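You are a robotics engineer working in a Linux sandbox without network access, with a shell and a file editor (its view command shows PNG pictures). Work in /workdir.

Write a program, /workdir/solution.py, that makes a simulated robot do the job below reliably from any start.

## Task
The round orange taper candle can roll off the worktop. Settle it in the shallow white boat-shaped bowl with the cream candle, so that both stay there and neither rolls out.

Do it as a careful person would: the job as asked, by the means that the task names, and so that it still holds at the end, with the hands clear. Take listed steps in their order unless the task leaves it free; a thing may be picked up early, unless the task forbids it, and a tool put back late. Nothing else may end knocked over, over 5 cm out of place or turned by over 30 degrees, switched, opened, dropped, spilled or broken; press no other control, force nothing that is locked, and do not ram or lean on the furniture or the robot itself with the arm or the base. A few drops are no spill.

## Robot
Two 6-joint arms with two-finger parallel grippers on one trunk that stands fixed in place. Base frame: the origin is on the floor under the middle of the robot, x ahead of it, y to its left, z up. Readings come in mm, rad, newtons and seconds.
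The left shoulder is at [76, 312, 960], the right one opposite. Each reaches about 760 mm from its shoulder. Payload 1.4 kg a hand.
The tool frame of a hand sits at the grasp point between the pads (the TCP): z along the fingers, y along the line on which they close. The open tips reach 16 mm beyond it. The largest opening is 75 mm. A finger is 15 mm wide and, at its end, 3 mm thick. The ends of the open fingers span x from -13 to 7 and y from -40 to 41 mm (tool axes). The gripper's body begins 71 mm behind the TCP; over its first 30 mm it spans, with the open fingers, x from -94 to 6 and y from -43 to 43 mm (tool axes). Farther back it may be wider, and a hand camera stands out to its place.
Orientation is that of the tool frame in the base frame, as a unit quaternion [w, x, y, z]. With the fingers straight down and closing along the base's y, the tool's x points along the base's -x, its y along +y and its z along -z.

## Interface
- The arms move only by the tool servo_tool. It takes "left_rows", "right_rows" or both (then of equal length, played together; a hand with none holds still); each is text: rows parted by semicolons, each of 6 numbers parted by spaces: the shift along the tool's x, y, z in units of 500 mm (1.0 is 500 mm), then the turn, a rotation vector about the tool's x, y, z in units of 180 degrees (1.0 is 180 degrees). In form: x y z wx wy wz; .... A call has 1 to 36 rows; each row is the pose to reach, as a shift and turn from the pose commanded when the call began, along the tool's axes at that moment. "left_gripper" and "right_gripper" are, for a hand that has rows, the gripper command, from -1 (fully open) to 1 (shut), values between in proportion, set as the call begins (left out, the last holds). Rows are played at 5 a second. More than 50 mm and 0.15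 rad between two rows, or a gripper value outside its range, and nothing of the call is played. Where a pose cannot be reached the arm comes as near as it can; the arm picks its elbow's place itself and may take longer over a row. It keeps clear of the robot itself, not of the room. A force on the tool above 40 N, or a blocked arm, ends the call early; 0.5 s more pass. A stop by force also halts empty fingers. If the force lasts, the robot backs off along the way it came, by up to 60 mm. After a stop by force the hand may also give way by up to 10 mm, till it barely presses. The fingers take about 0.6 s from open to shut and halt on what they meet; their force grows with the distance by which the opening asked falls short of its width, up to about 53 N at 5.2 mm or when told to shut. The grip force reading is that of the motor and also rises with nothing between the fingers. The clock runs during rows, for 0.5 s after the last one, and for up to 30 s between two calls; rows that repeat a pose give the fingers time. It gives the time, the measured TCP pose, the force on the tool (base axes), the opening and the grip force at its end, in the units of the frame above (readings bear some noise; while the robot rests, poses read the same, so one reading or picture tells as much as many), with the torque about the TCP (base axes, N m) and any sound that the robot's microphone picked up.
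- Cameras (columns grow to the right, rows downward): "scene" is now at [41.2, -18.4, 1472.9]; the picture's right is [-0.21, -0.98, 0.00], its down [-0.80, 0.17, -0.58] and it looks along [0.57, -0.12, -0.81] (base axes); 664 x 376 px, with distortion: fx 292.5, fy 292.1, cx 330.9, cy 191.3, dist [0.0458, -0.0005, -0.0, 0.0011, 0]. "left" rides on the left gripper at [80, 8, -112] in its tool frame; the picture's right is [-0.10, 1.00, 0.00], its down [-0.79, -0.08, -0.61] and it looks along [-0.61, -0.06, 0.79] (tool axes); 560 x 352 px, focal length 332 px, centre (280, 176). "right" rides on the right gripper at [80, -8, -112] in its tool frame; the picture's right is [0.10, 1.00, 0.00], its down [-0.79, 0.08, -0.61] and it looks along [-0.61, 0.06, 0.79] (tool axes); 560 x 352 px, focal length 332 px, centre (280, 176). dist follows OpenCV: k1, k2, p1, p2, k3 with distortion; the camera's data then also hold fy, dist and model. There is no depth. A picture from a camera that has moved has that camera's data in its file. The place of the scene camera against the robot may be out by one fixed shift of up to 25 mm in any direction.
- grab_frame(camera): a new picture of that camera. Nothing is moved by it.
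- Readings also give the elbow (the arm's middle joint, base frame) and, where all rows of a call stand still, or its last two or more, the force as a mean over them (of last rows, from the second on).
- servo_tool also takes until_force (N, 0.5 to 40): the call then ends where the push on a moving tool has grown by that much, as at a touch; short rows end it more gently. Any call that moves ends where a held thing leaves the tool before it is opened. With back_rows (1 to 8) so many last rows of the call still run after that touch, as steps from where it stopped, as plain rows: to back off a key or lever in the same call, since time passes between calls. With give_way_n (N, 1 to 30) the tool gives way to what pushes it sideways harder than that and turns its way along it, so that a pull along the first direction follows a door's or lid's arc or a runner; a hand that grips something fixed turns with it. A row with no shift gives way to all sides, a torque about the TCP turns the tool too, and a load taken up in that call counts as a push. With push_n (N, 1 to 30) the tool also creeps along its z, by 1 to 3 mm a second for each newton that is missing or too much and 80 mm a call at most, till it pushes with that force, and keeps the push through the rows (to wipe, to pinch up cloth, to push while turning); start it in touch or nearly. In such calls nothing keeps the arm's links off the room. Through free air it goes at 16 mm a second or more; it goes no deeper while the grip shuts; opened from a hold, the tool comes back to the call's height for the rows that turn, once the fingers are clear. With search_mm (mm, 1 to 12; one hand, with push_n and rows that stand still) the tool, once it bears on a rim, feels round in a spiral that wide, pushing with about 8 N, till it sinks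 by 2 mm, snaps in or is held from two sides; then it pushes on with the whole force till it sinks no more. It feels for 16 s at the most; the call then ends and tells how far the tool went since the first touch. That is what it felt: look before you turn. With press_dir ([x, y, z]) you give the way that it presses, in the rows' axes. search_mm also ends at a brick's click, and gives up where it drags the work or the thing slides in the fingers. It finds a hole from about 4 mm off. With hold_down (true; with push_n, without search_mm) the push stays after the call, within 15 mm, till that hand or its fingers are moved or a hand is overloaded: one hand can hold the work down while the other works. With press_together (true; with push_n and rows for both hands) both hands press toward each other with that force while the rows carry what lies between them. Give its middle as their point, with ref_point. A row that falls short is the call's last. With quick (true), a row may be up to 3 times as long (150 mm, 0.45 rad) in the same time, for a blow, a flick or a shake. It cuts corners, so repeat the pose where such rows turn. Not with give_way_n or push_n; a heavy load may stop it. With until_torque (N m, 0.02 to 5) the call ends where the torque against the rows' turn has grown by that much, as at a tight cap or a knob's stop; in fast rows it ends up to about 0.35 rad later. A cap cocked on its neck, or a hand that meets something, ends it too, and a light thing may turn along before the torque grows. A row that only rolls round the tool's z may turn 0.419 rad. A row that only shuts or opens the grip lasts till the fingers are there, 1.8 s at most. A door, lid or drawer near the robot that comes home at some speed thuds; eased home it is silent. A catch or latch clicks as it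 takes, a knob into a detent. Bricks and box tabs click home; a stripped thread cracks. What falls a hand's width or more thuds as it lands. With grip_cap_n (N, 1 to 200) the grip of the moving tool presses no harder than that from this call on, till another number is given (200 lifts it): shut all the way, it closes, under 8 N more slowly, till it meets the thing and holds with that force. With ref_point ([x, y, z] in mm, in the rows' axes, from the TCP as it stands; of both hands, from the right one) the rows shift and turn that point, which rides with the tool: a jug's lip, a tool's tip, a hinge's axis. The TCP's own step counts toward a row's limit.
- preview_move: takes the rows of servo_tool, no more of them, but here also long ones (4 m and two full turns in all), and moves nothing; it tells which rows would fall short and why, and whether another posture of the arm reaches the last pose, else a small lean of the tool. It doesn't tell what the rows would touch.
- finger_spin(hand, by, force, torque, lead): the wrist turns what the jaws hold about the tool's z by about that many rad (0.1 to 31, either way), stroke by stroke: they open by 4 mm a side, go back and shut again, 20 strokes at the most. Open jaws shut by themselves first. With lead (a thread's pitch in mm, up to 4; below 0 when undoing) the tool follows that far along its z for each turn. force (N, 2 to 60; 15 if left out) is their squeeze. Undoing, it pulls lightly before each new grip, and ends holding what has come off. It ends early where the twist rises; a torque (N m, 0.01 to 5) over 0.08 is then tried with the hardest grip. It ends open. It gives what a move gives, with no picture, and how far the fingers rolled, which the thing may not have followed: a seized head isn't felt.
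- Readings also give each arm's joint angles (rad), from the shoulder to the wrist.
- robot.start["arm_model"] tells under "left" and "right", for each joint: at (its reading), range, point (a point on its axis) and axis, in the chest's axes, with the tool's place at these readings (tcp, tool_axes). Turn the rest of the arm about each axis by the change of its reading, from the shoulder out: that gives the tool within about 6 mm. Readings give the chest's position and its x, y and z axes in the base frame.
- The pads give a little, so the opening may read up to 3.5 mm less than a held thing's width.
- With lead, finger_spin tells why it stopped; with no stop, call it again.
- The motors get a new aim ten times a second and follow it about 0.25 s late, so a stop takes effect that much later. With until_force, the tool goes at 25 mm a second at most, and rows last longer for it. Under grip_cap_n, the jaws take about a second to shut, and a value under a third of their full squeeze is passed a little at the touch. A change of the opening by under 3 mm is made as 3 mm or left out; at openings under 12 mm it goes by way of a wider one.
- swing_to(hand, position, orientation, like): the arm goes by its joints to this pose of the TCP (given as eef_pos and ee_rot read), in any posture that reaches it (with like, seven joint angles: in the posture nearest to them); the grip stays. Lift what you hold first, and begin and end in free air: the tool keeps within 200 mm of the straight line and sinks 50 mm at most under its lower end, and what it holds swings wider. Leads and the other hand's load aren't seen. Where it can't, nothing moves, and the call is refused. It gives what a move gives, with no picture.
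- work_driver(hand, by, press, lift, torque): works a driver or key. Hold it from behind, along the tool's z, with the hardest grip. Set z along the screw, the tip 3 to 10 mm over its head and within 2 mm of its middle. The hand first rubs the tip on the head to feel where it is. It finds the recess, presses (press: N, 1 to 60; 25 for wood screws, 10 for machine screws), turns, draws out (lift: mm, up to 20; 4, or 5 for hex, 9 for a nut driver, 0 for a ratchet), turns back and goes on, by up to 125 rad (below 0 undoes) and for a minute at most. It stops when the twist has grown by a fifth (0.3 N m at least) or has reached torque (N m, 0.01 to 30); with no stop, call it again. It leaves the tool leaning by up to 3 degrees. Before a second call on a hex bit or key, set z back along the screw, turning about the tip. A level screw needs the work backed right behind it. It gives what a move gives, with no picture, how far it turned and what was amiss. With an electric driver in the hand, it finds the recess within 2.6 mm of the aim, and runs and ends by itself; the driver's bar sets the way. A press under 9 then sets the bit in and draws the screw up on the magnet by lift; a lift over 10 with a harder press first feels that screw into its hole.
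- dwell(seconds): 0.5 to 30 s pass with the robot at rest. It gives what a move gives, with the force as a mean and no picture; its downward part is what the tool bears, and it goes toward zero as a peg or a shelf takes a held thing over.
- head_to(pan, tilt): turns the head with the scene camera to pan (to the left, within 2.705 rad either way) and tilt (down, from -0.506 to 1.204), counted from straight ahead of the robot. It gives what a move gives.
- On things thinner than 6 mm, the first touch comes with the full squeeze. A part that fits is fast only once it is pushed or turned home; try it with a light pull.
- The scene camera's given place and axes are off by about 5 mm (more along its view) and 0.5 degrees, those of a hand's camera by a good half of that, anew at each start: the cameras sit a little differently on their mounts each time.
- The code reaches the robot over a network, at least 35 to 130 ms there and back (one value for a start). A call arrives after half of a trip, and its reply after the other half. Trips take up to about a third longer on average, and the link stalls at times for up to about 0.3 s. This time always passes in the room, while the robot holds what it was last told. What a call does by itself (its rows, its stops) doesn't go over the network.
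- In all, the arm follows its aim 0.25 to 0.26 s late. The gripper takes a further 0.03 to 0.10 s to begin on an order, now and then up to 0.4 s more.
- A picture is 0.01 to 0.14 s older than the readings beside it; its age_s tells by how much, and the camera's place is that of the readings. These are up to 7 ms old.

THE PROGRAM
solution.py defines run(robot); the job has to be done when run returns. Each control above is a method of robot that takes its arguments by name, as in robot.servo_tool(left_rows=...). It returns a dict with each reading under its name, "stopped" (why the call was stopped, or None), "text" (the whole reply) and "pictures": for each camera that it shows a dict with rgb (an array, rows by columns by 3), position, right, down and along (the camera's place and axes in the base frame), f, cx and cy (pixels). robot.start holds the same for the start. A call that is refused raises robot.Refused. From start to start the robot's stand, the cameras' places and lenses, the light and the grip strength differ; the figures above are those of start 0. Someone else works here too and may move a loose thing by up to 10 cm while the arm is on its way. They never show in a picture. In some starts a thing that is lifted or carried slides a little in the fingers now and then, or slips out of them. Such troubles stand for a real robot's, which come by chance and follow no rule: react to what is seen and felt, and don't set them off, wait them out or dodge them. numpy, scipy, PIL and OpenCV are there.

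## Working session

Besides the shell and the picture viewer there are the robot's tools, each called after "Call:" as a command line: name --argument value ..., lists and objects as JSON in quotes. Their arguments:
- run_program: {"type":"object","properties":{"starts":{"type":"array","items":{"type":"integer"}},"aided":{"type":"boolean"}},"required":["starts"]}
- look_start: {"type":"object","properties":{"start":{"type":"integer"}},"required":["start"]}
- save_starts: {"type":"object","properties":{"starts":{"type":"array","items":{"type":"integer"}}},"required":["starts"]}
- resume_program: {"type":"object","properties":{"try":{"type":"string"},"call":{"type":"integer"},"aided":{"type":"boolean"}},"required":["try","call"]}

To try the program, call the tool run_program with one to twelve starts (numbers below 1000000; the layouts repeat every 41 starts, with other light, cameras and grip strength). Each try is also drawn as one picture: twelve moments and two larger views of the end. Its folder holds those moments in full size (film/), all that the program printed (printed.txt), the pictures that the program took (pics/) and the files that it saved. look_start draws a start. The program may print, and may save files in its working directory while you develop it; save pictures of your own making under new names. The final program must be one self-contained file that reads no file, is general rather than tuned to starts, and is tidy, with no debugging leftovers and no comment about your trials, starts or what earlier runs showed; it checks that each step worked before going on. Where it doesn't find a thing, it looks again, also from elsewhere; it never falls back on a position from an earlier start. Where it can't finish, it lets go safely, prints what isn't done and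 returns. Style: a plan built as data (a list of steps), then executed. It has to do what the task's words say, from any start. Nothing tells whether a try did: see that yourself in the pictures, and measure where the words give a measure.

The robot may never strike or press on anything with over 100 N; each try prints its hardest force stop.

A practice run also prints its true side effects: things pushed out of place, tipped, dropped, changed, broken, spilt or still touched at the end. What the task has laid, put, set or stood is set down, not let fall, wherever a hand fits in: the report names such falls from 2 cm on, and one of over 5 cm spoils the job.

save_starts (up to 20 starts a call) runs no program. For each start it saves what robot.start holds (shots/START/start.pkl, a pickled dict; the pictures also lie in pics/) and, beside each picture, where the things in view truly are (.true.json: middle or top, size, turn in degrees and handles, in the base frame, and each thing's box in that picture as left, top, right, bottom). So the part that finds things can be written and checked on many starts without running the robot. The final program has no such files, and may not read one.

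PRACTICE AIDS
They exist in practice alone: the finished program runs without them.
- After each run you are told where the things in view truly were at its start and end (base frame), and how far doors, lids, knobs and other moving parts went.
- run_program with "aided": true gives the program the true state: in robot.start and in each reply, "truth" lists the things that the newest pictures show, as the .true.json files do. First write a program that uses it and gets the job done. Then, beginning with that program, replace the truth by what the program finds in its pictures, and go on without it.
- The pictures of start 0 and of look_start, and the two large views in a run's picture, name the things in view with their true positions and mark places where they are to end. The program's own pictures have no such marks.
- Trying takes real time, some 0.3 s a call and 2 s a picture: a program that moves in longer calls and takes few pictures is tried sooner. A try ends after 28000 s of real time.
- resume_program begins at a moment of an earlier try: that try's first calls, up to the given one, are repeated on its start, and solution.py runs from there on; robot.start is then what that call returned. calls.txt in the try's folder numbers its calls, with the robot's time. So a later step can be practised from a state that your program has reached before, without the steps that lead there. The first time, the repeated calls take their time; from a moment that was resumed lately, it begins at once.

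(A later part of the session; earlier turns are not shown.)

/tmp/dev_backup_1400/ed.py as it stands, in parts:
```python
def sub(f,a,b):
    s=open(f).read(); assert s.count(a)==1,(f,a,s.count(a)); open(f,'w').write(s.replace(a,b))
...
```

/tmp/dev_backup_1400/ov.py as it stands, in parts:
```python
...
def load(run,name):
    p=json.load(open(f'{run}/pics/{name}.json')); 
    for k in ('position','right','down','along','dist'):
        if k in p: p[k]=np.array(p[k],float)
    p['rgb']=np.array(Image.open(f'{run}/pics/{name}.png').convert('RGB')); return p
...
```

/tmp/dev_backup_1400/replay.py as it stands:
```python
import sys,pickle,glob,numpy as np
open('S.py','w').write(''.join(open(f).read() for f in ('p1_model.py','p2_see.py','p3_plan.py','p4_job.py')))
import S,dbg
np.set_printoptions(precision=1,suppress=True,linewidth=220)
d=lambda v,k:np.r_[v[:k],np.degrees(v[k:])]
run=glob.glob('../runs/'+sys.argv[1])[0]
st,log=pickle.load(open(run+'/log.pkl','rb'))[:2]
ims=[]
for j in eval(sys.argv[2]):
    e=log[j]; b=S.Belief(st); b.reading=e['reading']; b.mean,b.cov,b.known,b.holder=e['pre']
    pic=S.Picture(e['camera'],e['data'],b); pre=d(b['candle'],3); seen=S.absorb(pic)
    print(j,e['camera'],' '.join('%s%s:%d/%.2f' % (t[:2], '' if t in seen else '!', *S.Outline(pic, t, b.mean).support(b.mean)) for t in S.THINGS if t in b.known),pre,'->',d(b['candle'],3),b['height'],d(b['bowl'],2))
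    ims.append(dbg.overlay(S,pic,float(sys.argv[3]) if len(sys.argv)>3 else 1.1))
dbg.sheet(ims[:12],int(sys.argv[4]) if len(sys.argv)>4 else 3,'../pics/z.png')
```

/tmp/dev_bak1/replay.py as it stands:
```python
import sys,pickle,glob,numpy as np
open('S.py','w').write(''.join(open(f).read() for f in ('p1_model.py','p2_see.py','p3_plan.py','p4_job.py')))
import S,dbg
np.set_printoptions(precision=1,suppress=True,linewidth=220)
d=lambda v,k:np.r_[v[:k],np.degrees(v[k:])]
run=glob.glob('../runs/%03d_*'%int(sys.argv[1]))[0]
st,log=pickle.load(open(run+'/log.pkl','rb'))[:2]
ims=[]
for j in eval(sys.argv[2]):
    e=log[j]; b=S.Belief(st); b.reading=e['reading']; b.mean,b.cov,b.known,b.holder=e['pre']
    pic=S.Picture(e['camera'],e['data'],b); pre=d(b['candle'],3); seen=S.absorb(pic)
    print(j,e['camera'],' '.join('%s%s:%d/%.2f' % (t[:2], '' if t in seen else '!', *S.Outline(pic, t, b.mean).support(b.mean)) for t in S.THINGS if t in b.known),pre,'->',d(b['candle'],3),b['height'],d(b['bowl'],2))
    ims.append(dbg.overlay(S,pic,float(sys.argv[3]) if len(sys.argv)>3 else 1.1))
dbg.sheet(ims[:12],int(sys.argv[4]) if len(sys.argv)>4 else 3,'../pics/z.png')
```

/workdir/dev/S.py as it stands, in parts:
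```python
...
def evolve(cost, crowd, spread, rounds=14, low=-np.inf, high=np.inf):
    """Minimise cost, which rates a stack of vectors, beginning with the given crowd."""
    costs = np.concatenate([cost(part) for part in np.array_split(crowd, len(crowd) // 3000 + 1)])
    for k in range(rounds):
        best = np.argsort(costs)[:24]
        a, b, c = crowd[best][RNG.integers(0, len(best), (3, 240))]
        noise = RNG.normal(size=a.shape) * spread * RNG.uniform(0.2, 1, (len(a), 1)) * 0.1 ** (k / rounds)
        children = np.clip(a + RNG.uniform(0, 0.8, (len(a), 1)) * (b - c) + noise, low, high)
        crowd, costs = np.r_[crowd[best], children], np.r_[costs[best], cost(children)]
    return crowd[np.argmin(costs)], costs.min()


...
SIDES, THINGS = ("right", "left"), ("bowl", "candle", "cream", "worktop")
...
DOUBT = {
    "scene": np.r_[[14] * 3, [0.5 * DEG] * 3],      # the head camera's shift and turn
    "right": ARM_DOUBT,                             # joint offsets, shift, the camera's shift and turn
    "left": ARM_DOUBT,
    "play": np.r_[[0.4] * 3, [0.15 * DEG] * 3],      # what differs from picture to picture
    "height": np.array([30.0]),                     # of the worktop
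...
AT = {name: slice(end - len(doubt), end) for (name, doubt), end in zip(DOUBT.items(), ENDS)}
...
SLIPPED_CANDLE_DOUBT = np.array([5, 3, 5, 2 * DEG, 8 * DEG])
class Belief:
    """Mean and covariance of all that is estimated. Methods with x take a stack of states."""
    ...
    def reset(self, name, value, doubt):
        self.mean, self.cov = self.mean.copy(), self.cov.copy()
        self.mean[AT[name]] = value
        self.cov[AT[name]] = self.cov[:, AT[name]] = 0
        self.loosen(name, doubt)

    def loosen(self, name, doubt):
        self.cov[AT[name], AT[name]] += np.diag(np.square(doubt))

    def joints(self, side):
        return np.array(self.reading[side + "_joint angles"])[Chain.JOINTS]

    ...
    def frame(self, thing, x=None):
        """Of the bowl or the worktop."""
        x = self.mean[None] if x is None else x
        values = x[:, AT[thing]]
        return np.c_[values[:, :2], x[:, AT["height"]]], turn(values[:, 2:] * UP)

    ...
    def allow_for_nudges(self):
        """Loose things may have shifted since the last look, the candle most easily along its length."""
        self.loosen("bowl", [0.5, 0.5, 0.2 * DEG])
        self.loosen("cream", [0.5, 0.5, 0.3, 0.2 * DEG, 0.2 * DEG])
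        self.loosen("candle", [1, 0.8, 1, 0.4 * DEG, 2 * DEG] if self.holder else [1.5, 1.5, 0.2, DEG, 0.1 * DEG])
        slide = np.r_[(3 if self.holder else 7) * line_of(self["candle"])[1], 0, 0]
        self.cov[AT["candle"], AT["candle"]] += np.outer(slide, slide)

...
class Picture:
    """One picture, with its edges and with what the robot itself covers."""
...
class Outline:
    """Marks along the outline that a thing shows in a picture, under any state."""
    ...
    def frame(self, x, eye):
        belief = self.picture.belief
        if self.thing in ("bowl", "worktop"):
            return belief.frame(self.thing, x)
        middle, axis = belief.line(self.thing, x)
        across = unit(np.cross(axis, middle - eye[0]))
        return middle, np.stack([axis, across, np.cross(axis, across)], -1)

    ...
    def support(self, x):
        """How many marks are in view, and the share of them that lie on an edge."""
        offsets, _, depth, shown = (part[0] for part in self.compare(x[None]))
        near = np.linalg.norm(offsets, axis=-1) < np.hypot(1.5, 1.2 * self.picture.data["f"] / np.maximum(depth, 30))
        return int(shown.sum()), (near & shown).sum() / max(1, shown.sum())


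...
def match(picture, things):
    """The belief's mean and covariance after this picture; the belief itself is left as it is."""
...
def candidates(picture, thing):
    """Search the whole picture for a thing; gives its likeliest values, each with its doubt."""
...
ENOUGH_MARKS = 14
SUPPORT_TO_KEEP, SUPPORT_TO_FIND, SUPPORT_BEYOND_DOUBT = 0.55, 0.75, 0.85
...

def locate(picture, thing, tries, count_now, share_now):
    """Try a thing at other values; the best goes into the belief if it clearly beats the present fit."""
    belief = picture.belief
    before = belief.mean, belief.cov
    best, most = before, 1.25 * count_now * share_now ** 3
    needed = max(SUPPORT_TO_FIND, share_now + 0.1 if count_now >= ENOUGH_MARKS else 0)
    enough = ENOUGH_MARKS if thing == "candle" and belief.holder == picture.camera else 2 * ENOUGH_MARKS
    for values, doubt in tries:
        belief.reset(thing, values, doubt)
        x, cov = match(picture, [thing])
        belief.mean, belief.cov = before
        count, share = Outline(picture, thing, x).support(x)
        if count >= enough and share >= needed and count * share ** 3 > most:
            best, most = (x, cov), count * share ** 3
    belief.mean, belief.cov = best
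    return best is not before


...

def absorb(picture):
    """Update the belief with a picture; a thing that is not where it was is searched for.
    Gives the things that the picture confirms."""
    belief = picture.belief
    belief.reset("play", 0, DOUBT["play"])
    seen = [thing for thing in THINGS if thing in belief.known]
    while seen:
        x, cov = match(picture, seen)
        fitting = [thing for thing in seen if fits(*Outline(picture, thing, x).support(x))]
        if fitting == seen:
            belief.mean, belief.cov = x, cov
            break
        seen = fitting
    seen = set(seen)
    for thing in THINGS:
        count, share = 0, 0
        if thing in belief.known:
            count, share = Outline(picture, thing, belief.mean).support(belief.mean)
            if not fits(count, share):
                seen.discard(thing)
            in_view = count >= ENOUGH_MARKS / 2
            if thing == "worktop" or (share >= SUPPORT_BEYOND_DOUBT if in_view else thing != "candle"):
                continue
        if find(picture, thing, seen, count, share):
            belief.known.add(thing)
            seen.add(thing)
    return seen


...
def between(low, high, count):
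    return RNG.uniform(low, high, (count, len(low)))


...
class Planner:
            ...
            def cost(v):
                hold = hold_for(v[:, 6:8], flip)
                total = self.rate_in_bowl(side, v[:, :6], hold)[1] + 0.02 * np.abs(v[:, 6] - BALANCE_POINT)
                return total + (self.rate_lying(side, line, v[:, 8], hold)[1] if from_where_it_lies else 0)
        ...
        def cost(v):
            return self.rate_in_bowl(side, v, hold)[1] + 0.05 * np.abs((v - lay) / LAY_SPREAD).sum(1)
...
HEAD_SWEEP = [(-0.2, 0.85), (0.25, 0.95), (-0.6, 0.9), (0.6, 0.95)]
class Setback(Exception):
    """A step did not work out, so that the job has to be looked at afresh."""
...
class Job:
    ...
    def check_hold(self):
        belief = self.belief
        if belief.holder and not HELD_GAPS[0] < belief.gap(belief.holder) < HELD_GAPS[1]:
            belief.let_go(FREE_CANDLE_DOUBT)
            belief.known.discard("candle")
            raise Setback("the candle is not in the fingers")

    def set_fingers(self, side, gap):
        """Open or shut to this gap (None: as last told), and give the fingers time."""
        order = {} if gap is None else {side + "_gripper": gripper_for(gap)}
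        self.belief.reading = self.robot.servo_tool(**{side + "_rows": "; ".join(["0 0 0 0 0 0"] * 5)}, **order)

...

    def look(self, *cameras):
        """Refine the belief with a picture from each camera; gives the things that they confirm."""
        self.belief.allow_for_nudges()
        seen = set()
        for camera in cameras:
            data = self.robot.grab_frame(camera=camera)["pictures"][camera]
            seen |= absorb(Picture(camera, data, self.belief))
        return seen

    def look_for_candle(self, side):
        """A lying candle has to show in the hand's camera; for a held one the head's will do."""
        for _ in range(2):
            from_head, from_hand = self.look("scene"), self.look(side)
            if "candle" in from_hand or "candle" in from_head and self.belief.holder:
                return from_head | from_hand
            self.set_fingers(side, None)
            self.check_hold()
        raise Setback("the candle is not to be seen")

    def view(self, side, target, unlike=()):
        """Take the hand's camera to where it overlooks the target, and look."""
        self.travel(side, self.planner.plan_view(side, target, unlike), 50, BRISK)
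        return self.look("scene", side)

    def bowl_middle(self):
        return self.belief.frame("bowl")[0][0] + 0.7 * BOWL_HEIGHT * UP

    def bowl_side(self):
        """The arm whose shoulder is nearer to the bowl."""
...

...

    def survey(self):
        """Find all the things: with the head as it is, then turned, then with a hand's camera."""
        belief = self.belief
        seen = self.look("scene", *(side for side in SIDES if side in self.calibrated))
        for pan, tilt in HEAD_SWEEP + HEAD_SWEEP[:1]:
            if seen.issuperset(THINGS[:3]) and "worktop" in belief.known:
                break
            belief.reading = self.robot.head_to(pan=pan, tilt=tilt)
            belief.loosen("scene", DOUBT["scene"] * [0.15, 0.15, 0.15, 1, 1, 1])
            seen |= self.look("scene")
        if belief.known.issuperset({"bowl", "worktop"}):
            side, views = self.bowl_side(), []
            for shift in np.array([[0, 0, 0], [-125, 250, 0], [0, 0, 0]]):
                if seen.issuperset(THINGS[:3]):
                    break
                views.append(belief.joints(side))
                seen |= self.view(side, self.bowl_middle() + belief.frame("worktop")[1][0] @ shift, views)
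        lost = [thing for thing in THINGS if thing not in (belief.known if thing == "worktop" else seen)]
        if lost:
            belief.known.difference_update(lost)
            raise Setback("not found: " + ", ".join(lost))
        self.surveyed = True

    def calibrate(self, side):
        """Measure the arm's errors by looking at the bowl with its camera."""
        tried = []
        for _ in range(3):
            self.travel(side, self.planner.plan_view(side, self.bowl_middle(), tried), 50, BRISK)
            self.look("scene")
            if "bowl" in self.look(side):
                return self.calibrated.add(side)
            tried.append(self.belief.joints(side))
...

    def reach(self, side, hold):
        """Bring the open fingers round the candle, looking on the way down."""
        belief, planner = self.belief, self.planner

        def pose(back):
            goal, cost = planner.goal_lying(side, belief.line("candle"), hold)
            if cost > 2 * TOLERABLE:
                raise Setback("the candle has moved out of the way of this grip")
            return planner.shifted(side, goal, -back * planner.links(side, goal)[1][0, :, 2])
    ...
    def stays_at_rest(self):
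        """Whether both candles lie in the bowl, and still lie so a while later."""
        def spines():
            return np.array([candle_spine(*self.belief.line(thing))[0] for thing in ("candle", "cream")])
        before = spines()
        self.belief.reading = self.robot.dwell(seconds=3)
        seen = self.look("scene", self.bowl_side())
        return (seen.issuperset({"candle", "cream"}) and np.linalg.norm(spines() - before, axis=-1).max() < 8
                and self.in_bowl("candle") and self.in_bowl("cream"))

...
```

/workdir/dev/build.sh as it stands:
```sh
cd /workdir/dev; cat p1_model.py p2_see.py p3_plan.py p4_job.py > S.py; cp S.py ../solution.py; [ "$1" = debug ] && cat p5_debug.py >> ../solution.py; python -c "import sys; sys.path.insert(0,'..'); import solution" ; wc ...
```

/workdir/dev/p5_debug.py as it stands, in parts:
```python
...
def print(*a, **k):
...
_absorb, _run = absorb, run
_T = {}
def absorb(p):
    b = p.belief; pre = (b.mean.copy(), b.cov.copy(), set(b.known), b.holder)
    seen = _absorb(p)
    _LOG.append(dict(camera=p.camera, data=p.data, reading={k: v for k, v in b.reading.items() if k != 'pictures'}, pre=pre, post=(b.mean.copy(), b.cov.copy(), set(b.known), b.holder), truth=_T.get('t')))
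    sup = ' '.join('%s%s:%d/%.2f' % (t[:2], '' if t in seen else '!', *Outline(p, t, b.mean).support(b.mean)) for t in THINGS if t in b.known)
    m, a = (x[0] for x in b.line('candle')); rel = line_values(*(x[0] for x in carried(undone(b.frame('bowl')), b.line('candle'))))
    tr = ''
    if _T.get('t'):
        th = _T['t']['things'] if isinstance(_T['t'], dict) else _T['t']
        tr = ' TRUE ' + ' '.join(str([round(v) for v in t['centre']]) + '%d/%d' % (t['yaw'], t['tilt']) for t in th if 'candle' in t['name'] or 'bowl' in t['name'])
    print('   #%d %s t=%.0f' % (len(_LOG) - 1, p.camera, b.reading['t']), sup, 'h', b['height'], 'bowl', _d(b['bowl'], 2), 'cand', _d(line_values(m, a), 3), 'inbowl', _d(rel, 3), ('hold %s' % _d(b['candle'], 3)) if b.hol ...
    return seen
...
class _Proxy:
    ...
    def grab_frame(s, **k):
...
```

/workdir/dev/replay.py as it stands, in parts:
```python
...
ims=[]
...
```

```bash
cd /workdir; grep -E "#(3[5-9]|4[0-9]) " runs/014_start203/dbg.txt | cut -c1-200; cd dev; python - <<'E'
import pickle,numpy as np,S
np.set_printoptions(precision=1,suppress=True,linewidth=200)
st,log=pickle.load(open('../runs/014_start203/log.pkl','rb'))
for i in range(33,len(log)):
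    v=log[i]['post'][0][S.AT['cream']]; print(i,log[i]['camera'],np.r_[v[:3],np.degrees(v[3:])])
E
python replay.py 014_start203 "[35,36,37,38,41,42]" 1.1 2
```

```text
   #35 scene t=212 bo:71/0.94 ca:64/0.88 cr:48/0.75 wo:50/0.96 h [925.2] bowl [ 690.2 -158.    51.6] cand [ 717.1 -159.5  974.1 -119.9  -15.5] inbowl [  15.6  -22.1   48.9 -171.6  -15.5]  
   #36 right t=212 bo:54/0.98 ca:64/1.00 cr:47/0.79 wo:19/0.95 h [925.4] bowl [ 690.9 -158.    51.6] cand [ 715.3 -158.4  976.1 -123.7  -13.6] inbowl [  14.8  -19.4   50.7 -175.2  -13.6]  
   #37 scene t=218 bo:72/0.94 ca:64/0.86 cr:64/0.84 wo:50/0.96 h [925.4] bowl [ 690.9 -158.    51.6] cand [ 715.2 -158.5  976.  -123.6  -13.5] inbowl [  14.7  -19.3   50.6 -175.2  -13.5]  
   #38 right t=218 bo:54/0.94 ca:64/1.00 cr!:51/0.04 wo:19/0.95 h [925.5] bowl [ 690.8 -158.    51.5] cand [ 715.  -158.6  976.1 -123.7  -13.7] inbowl [  14.7  -19.3   50.6 -175.2  -13.7]  
   #39 scene t=218 bo:72/0.96 ca:64/0.86 cr:64/0.80 wo:50/0.96 h [925.6] bowl [ 690.8 -158.1   51.5] cand [ 715.1 -158.4  976.2 -123.6  -13.6] inbowl [  14.9  -19.2   50.6 -175.1  -13.6]  
   #40 right t=218 bo:53/0.94 ca:64/1.00 cr!:51/0.04 wo:19/0.95 h [925.7] bowl [ 690.7 -158.1   51.5] cand [ 715.1 -158.5  976.3 -123.8  -13.7] inbowl [  14.9  -19.3   50.6 -175.2  -13.7]  
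   #41 scene t=227 bo:72/0.94 ca:64/0.98 cr:64/0.73 wo:50/0.96 h [925.9] bowl [ 688.7 -162.4   51.3] cand [ 675.2 -131.5 1021.1 -149.4    9.7] inbowl [ 15.6  29.9  95.1 159.3   9.7]  
   #42 right t=227 bo:53/0.96 ca:64/1.00 cr!:51/0.02 wo:19/0.95 h [925.9] bowl [ 688.7 -161.7   51.3] cand [ 698.1 -168.   994.1 -126.4   -8.5] inbowl [   1.   -11.3   68.2 -177.6   -8.5]  
   #43 scene t=227 bo:72/0.94 ca:64/0.86 cr:64/0.75 wo:50/0.96 h [926.2] bowl [ 686.5 -162.9   51.2] cand [ 706.2 -162.8  982.4 -125.1  -11.5] inbowl [  12.3  -15.3   56.2 -176.3  -11.5]  
   #44 right t=227 bo:53/0.98 ca:64/1.00 cr!:51/0.02 wo:19/0.95 h [926.3] bowl [ 686.2 -162.7   51.2] cand [ 707.4 -164.   980.6 -124.7  -12.4] inbowl [  12.3  -17.3   54.3 -175.8  -12.4]  
   #45 scene t=238 bo:72/0.97 ca:64/0.88 cr:64/0.77 wo:50/0.96 h [926.4] bowl [ 686.  -162.9   51.2] cand [ 707.8 -163.1  979.9 -124.5  -12.5] inbowl [  13.5  -17.1   53.5 -175.7  -12.5]  
   #46 right t=238 bo:53/0.96 ca:64/1.00 cr!:51/0.00 wo:19/0.95 h [926.4] bowl [ 685.9 -162.8   51.1] cand [ 708.4 -163.6  979.3 -124.4  -12.9] inbowl [  13.4  -18.    52.9 -175.6  -12.9]  
33 scene [-51.9  27.3  63.2 146.5  23.9]
34 right [-51.3  27.9  63.7 146.6  24. ]
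35 scene [-51.2  27.9  63.8 146.5  24. ]
36 right [-52.2  27.6  63.5 146.6  23.8]
37 scene [-111.3   56.8   89.9  116.4   36.1]
38 right [-111.5   56.6   89.9  116.5   36.1]
39 scene [-110.6   56.8   90.3  117.2   35.9]
40 right [-110.7   56.7   90.3  117.2   35.9]
41 scene [-110.2   57.    90.4  117.6   35.9]
42 right [-110.3   57.    90.5  117.6   35.9]
43 scene [-109.8   57.2   90.7  117.9   35.8]
44 right [-109.9   57.1   90.8  117.9   35.8]
45 scene [-109.2   57.5   91.   118.4   35.7]
46 right [-109.3   57.4   91.   118.4   35.7]
35 scene bo:71/0.94 ca:64/0.88 cr:48/0.75 wo:50/0.96 [ 722.8 -155.5   58.  -114.   -10.2] -> [ 717.1 -159.5   48.9 -119.9  -15.5] [925.2] [ 690.2 -158.    51.6]
36 right bo:54/0.98 ca:64/1.00 cr:47/0.79 wo:19/0.95 [ 717.1 -159.5   48.9 -119.9  -15.5] -> [ 715.3 -158.4   50.7 -123.7  -13.6] [925.4] [ 690.9 -158.    51.6]
37 scene bo:72/0.94 ca:64/0.86 cr:64/0.84 wo:50/0.96 [ 715.3 -158.4   50.7 -123.7  -13.6] -> [ 715.2 -158.5   50.6 -123.6  -13.5] [925.4] [ 690.9 -158.    51.6]
38 right bo:54/0.94 ca:64/1.00 cr!:51/0.04 wo:19/0.95 [ 715.2 -158.5   50.6 -123.6  -13.5] -> [ 715.  -158.6   50.6 -123.7  -13.7] [925.5] [ 690.8 -158.    51.5]
41 scene bo:72/0.94 ca:64/0.84 cr:64/0.73 wo:50/0.96 [ 715.1 -158.5   50.6 -123.8  -13.7] -> [ 715.2 -158.4   50.6 -123.6  -13.7] [925.8] [ 690.7 -158.2   51.5]
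42 right bo:53/0.96 ca:64/1.00 cr!:51/0.02 wo:19/0.95 [ 675.2 -131.5   95.1  210.6    9.7] -> [ 696.3 -171.2   68.3  233.7   -8.8] [926.] [ 688.  -163.7   51.2]
```

View /workdir/pics/z.png

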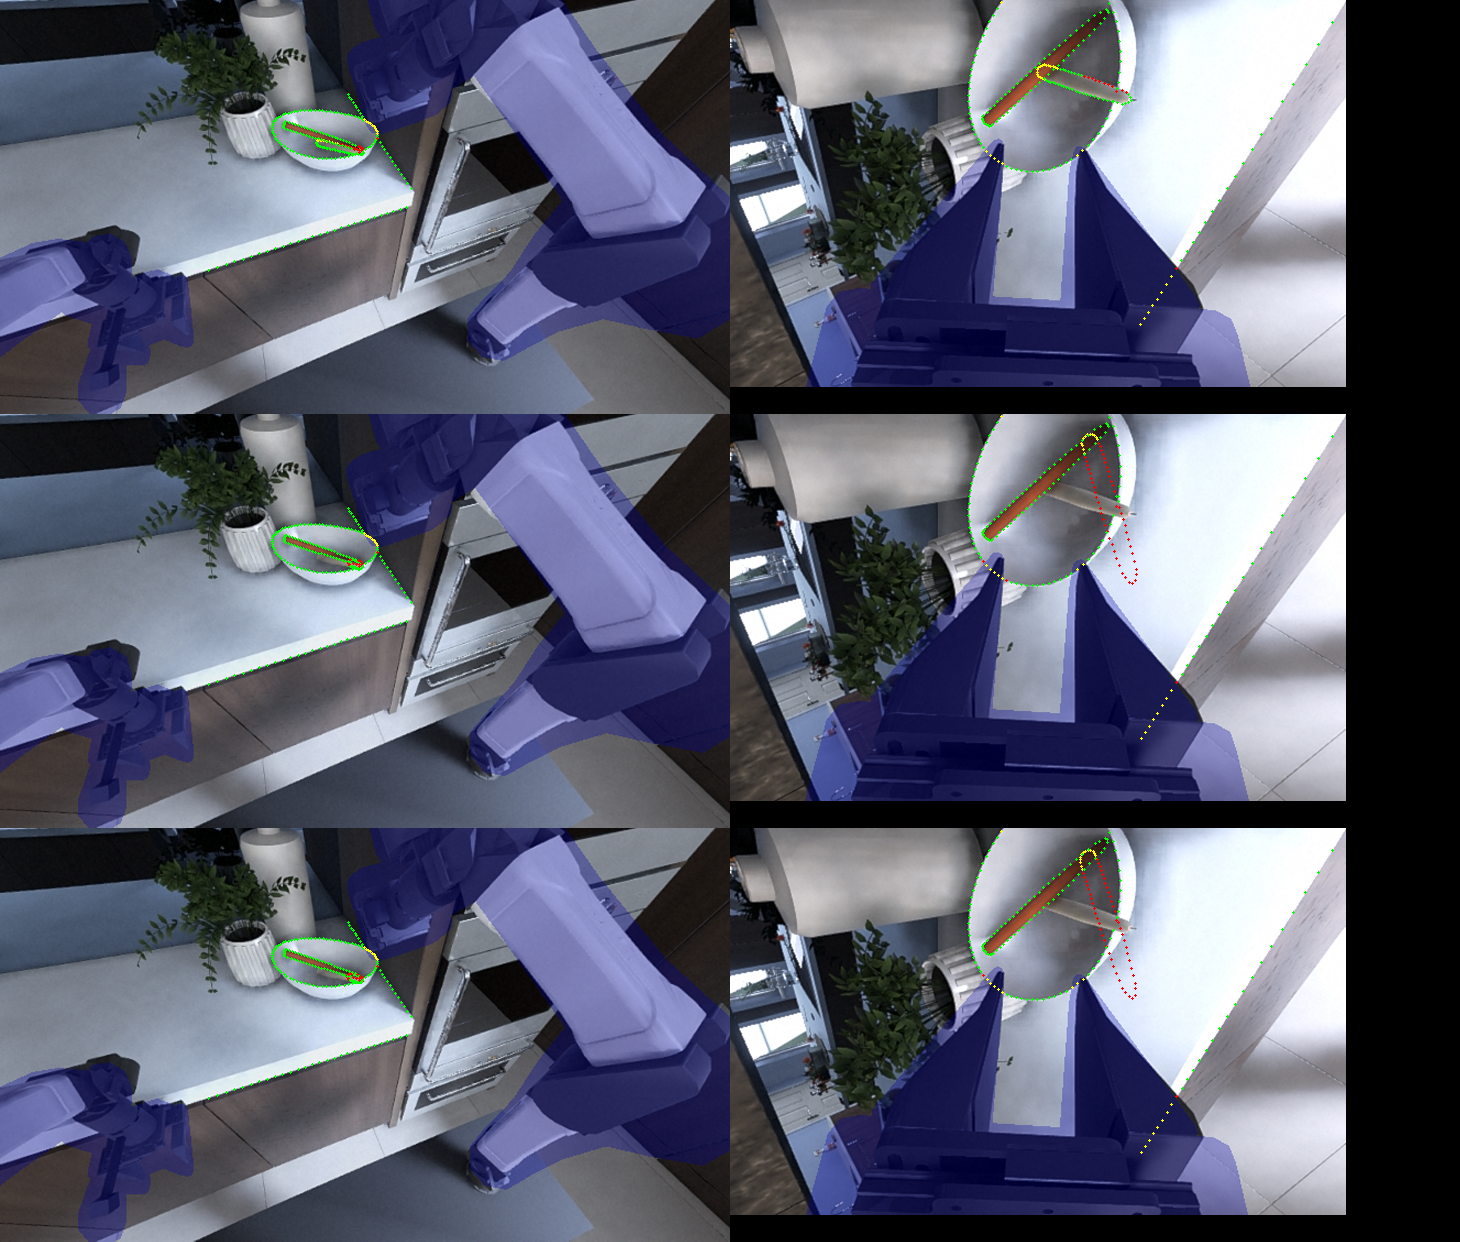

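```bash
cd /workdir/dev && cp S.py /tmp/S_old.py && python --version && cat > /tmp/e5.py <<'E'
from ed import *
between('p2_see.py','def locate(picture, thing, tries','def absorb(picture):','''def merit(count, share):
    return count * share ** 3


def merit_in(pictures, thing):
    """How well these pictures bear out the believed place of a thing."""
    states = [match(picture, [thing])[0] for picture in pictures]
    return sum(merit(*Outline(picture, thing, x).support(x)) for picture, x in zip(pictures, states))


def locate(picture, others, thing, tries, count_now, share_now):
    """Try a thing at other values. The best goes into the belief if it clearly beats the present fit,
    in this picture together with the others of the same moment."""
    belief = picture.belief
    before = belief.mean, belief.cov
    best, most = before, 1.25 * merit(count_now, share_now) + (merit_in(others, thing) if thing in belief.known else 0)
    needed = max(SUPPORT_TO_FIND, share_now + 0.1 if count_now >= ENOUGH_MARKS else 0)
    enough = ENOUGH_MARKS if thing == "candle" and belief.holder == picture.camera else 2 * ENOUGH_MARKS
    for values, doubt in tries:
        belief.reset(thing, values, doubt)
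        belief.mean, belief.cov = match(picture, [thing])
        count, share = Outline(picture, thing, belief.mean).support(belief.mean)
        if count >= enough and share >= needed:
            total = merit(count, share) + merit_in(others, thing)
            if total > most:
                best, most = (belief.mean, belief.cov), total
        belief.mean, belief.cov = before
    belief.mean, belief.cov = best
    return best is not before


def find(picture, others, thing, seen, count, share):
    """Search for a thing that fits the picture badly or not at all. Gives whether it was found."""
    belief, from_head = picture.belief, picture.camera == "scene"
    if thing == "candle" and belief.holder:
        if from_head and count < ENOUGH_MARKS:
            return False
        if locate(picture, others, thing, [(belief[thing], SLIPPED_CANDLE_DOUBT)], count, share):
            return True
        worth_it = from_head or thing not in seen
    else:
        unseen_in_full_view = thing not in seen and count >= 2 * ENOUGH_MARKS
        worth_it = {"candle": True, "bowl": from_head, "worktop": from_head and "bowl" in seen,
                    "cream": (from_head or unseen_in_full_view) and "bowl" in seen}[thing]
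    return worth_it and locate(picture, others, thing, candidates(picture, thing), count, share)


''')
sub('p2_see.py','def absorb(picture):','def absorb(picture, others):')
sub('p2_see.py','if find(picture, thing, seen, count, share):','if find(picture, others, thing, seen, count, share):')
between('p4_job.py','    def look(self, *cameras):','    def view(','''    def look(self, *cameras):
        """Refine the belief with a picture from each camera. Gives the things that they confirm,
        each with the last camera that does."""
        self.belief.allow_for_nudges()
        shots = [self.robot.grab_frame(camera=camera)["pictures"][camera] for camera in cameras]
        pictures = [Picture(camera, data, self.belief) for camera, data in zip(cameras, shots)]
        return {thing: picture.camera for picture in pictures
                for thing in absorb(picture, [other for other in pictures if other is not picture])}

    def look_for_candle(self, side):
        """A lying candle has to show in the hand's camera; for a held one the head's will do."""
        for _ in range(2):
            seen = self.look("scene", side)
            if "candle" in seen and (self.belief.holder or seen["candle"] == side):
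                return seen
            self.set_fingers(side, None)
            self.check_hold()
        raise Setback("the candle is not to be seen")

''')
between('p4_job.py','    def survey(self):','    def reach(','''    def survey(self):
        """Find all the things: with the head as it is, then turned, then with a hand's camera."""
        belief = self.belief
        missing = {"bowl", "candle", "cream"} | set(THINGS).difference(belief.known)
        missing -= self.look("scene", *(side for side in SIDES if side in self.calibrated)).keys()
        for pan, tilt in HEAD_SWEEP + HEAD_SWEEP[:1]:
            if missing:
                belief.reading = self.robot.head_to(pan=pan, tilt=tilt)
                belief.loosen("scene", DOUBT["scene"] * [0.15, 0.15, 0.15, 1, 1, 1])
                missing -= self.look("scene").keys()
        if belief.known.issuperset({"bowl", "worktop"}):
            side, views = self.bowl_side(), []
            for shift in np.array([[0, 0, 0], [-125, 250, 0], [0, 0, 0]]):
                if missing:
                    views.append(belief.joints(side))
                    missing -= self.view(side, self.bowl_middle() + belief.frame("worktop")[1][0] @ shift, views).keys()
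        if missing:
            belief.known -= missing
            raise Setback("not found: " + ", ".join(sorted(missing)))
        self.surveyed = True

    def calibrate(self, side):
        """Measure the arm's errors by looking at the bowl with its camera."""
        tried = []
        for _ in range(3):
            if self.view(side, self.bowl_middle(), tried).get("bowl") == side:
                return self.calibrated.add(side)
            tried.append(self.belief.joints(side))
        raise Setback(f"the {side} hand's camera does not find the bowl")

''')
sub('p4_job.py','''        return (seen.issuperset({"candle", "cream"}) and np.linalg''','''        return ("candle" in seen and "cream" in seen and np.linalg''')
sub('p1_model.py','''    costs = np.concatenate([cost(part)''','''    crowd = np.clip(crowd, low, high)
    costs = np.concatenate([cost(part)''')
sub('p5_debug.py','def absorb(p):','def absorb(p, others):')
sub('p5_debug.py','seen = _absorb(p)','seen = _absorb(p, others)')
E
PYTHONPATH=. python /tmp/e5.py && sh build.sh debug && cat > t_replay.py <<'E'
import sys,pickle,glob,time,numpy as np,S
np.set_printoptions(precision=0,suppress=True,linewidth=220)
d=lambda v,k:np.r_[v[:k],np.degrees(v[k:])]
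for run in sys.argv[1:]:
    st,log=pickle.load(open(f'../runs/{run}/log.pkl','rb'))[:2]; t0=time.time()
    i=0; notes=[]
    while i<len(log):
        j=i+1
        while j<len(log) and log[j]['reading']['t']==log[i]['reading']['t'] and log[j]['camera']!='scene': j+=1
        b=S.Belief(st); b.reading=log[i]['reading']; b.mean,b.cov,b.known,b.holder=log[i]['pre']; b.known=set(b.known)
        pics=[S.Picture(e['camera'],e['data'],b) for e in log[i:j]]
        for p in pics: S.absorb(p,[o for o in pics if o is not p])
        old=log[j-1]['post'][0]
        for t in ('bowl','candle','cream'):
            k=2 if t=='bowl' else 3; df=d(b[t]-old[S.AT[t]],k); df[k:]=(df[k:]+180)%360-180
            if np.abs(df).max()>5: notes.append(f'#{i} {t} pre {d(log[i]["pre"][0][S.AT[t]],k)} old {d(old[S.AT[t]],k)} new {d(b[t],k)}')
        i=j
    print(run,len(log),'%.0fs'%(time.time()-t0),*['\n    '+n for n in notes],flush=True)
E
export OMP_NUM_THREADS=1 OPENBLAS_NUM_THREADS=1
(python t_replay.py 014_start{203,123,126,129,132,135,141,147} 012_start{19,20,13} 011_start{19,22} > /tmp/a.txt 2>&1 & python t_replay.py 014_start{150,200,201,202} 013_start{100,102,104,109} 012_start{25,27} 011_start{17,16,21} > /tmp/b.txt 2>&1; wait); cat /tmp/a.txt /tmp/b.txt
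```

```text
Python 3.13.15
1461 S.py
014_start203 47 56s 
    #37 cream pre [-52.  28.  64. 147.  24.] old [-112.   57.   90.  117.   36.] new [-52.  28.  64. 147.  24.] 
    #39 cream pre [-112.   57.   90.  117.   36.] old [-111.   57.   90.  117.   36.] new [-58.  31.  67. 148.  26.] 
    #41 candle pre [ 715. -158.   51. -124.  -14.] old [ 698. -168.   68. -126.   -9.] new [ 715. -158.   51. -124.  -14.] 
    #41 cream pre [-111.   57.   90.  117.   36.] old [-110.   57.   90.  118.   36.] new [-58.  31.  67. 148.  26.] 
    #43 cream pre [-110.   57.   90.  118.   36.] old [-110.   57.   91.  118.   36.] new [-58.  31.  67. 148.  26.] 
    #45 cream pre [-110.   57.   91.  118.   36.] old [-109.   57.   91.  118.   36.] new [-56.  30.  66. 148.  25.]
014_start123 35 33s
014_start126 21 23s
014_start129 23 25s
014_start132 21 26s
014_start135 21 23s
014_start141 21 22s
014_start147 21 24s 
    #0 bowl pre [0. 0. 0.] old [ 693. -214.   51.] new [ 693. -207.   51.] 
    #0 candle pre [0. 0. 0. 0. 0.] old [ 532.   39.    9. -180.   -1.] new [ 532.   45.    9. -179.   -1.]
012_start19 25 34s 
    #11 bowl pre [ 590. -137.   62.] old [ 616. -190.   20.] new [ 590. -138.   62.] 
    #11 cream pre [-50.  27.  62. 146.  24.] old [ -56.  -26.   63. -180.   24.] new [-50.  27.  62. 146.  24.]
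012_start20 25 28s
012_start13 25 32s
011_start19 33 70s 
    #21 candle pre [ 617. -180.   26. -164.   -5.] old [ 609. -195.   75.  209.   24.] new [ 601. -175.   76.  185.   18.] 
    #21 cream pre [-52. -24.  63. 179.  24.] old [-51. -27.  65. 179.  24.] new [-70.  30.  70. 139.  28.] 
    #23 candle pre [ 609. -195.   75.  209.   24.] old [ 694. -149.    9. -152.   -1.] new [ 642. -176.   62.  210.  -16.] 
    #23 cream pre [-51. -27.  65. 179.  24.] old [-73.  31.  70. 139.  29.] new [-62.  27.  68. 146.  23.] 
    #25 candle pre [ 694. -149.    9. -152.   -1.] old [ 693. -149.    9. -152.   -1.] new [ 644. -175.   59.  210.  -17.] 
    #27 candle pre [ 693. -149.    9. -152.   -1.] old [ 639. -177.   71.  209.  -11.] new [ 640. -177.   76.  209.   -8.] 
    #27 cream pre [-72.  31.  70. 138.  29.] old [-71.  31.  70. 138.  29.] new [-55.  20.  63. 147.  23.] 
    #29 cream pre [-71.  31.  70. 138.  29.] old [-70.  31.  70. 138.  29.] new [-55.  21.  63. 147.  23.]
011_start22 17 28s
014_start150 35 38s
014_start200 21 26s
014_start201 21 24s
014_start202 21 24s
013_start100 51 60s 
    #47 cream pre [-51.  26.  63. 147.  24.] old [-100.   60.   86.  120.   36.] new [-51.  29.  64. 147.  24.] 
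    #49 cream pre [-100.   60.   86.  120.   36.] old [-101.   59.   86.  120.   36.] new [-56.  33.  67. 147.  26.]
013_start102 23 28s
013_start104 21 33s
013_start109 35 39s
012_start25 58 53s
012_start27 39 47s
011_start17 25 32s
011_start16 27 32s
011_start21 31 40s
```

```bash
cd /workdir/dev && ls -la && cat build.sh && cat fault.sh && wc -l p*.py
```

```text
total 20764
drwxr-xr-x 2 agent agent     4096 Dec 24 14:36 .
drwxr-xr-x 7 agent agent     4096 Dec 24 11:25 ..
-rw-r--r-- 1 agent agent    75218 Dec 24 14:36 S.py
-rw-r--r-- 1 agent agent     2060 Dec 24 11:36 ba.pkl
-rw-r--r-- 1 agent agent     6612 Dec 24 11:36 ba.py
-rw-r--r-- 1 agent agent      244 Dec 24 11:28 body.pkl
-rw-r--r-- 1 agent agent      252 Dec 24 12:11 build.sh
-rw-r--r-- 1 agent agent      911 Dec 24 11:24 cam.py
-rw-r--r-- 1 agent agent      379 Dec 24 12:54 cr.py
-rw-r--r-- 1 agent agent     1014 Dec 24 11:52 dbg.py
-rw-r--r-- 1 agent agent      222 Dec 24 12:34 ed.py
-rw-r--r-- 1 agent agent      252 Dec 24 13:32 fault.sh
-rw-r--r-- 1 agent agent     4003 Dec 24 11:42 feas.py
-rw-r--r-- 1 agent agent     2703 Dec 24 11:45 feas2.py
-rw-r--r-- 1 agent agent     2092 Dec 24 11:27 fitbody.py
-rw-r--r-- 1 agent agent     3949 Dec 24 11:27 fitshape.py
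-rw-r--r-- 1 agent agent      911 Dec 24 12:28 fr.py
-rw-r--r-- 1 agent agent      782 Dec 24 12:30 fr2.py
-rw-r--r-- 1 agent agent  3884736 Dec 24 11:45 grid.npy
-rw-r--r-- 1 agent agent      686 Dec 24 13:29 held.py
-rw-r--r-- 1 agent agent     1232 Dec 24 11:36 jo.py
-rw-r--r-- 1 agent agent     1517 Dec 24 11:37 jo2.py
-rw-r--r-- 1 agent agent     3077 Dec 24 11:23 kin.py
-rw-r--r-- 1 agent agent     1831 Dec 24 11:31 mkexp.py
-rw-r--r-- 1 agent agent      945 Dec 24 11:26 ov.py
-rw-r--r-- 1 agent agent    11264 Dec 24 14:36 p1_model.py
-rw-r--r-- 1 agent agent    27715 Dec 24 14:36 p2_see.py
-rw-r--r-- 1 agent agent    16768 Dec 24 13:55 p3_plan.py
-rw-r--r-- 1 agent agent    19471 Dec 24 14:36 p4_job.py
-rw-r--r-- 1 agent agent     3480 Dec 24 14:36 p5_debug.py
-rw-r--r-- 1 agent agent     5580 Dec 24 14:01 p6_faults.py
-rw-r--r-- 1 agent agent      331 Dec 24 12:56 raw.py
-rw-r--r-- 1 agent agent      945 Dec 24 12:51 replay.py
-rw-r--r-- 1 agent agent 17044998 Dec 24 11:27 shape.pkl
-rw-r--r-- 1 agent agent      464 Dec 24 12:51 show.py
-rw-r--r-- 1 agent agent      950 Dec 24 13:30 t42.py
-rw-r--r-- 1 agent agent     1105 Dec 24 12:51 t_arm.py
-rw-r--r-- 1 agent agent     2346 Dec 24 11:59 t_batch.py
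-rw-r--r-- 1 agent agent     1108 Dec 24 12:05 t_hand.py
-rw-r--r-- 1 agent agent     1830 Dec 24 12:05 t_plan.py
-rw-r--r-- 1 agent agent     1079 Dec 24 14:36 t_replay.py
-rw-r--r-- 1 agent agent      937 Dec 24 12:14 t_scene.py
-rw-r--r-- 1 agent agent     1440 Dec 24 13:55 t_shift.py
-rw-r--r-- 1 agent agent     1895 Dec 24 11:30 views.pkl
-rw-r--r-- 1 agent agent     1895 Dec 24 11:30 views.py
-rw-r--r-- 1 agent agent      568 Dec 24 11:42 wall.py
cd /workdir/dev; cat p1_model.py p2_see.py p3_plan.py p4_job.py > S.py; cp S.py ../solution.py; [ "$1" = debug ] && cat p5_debug.py >> ../solution.py; python -c "import sys; sys.path.insert(0,'..'); import solution" ; wc -l S.py; rm -rf ../__pycache__
cd /workdir/dev; sh build.sh debug; python - "$1" <<'P'
import sys
open('../solution.py','a').write(open('p6_faults.py').read().replace('SCENARIOS',sys.argv[1]))
P
python -c "import sys; sys.path.insert(0,'..'); import solution"; rm -rf ../__pycache__
  246 p1_model.py
  521 p2_see.py
  292 p3_plan.py
  402 p4_job.py
   53 p5_debug.py
   50 p6_faults.py
 1564 total
```

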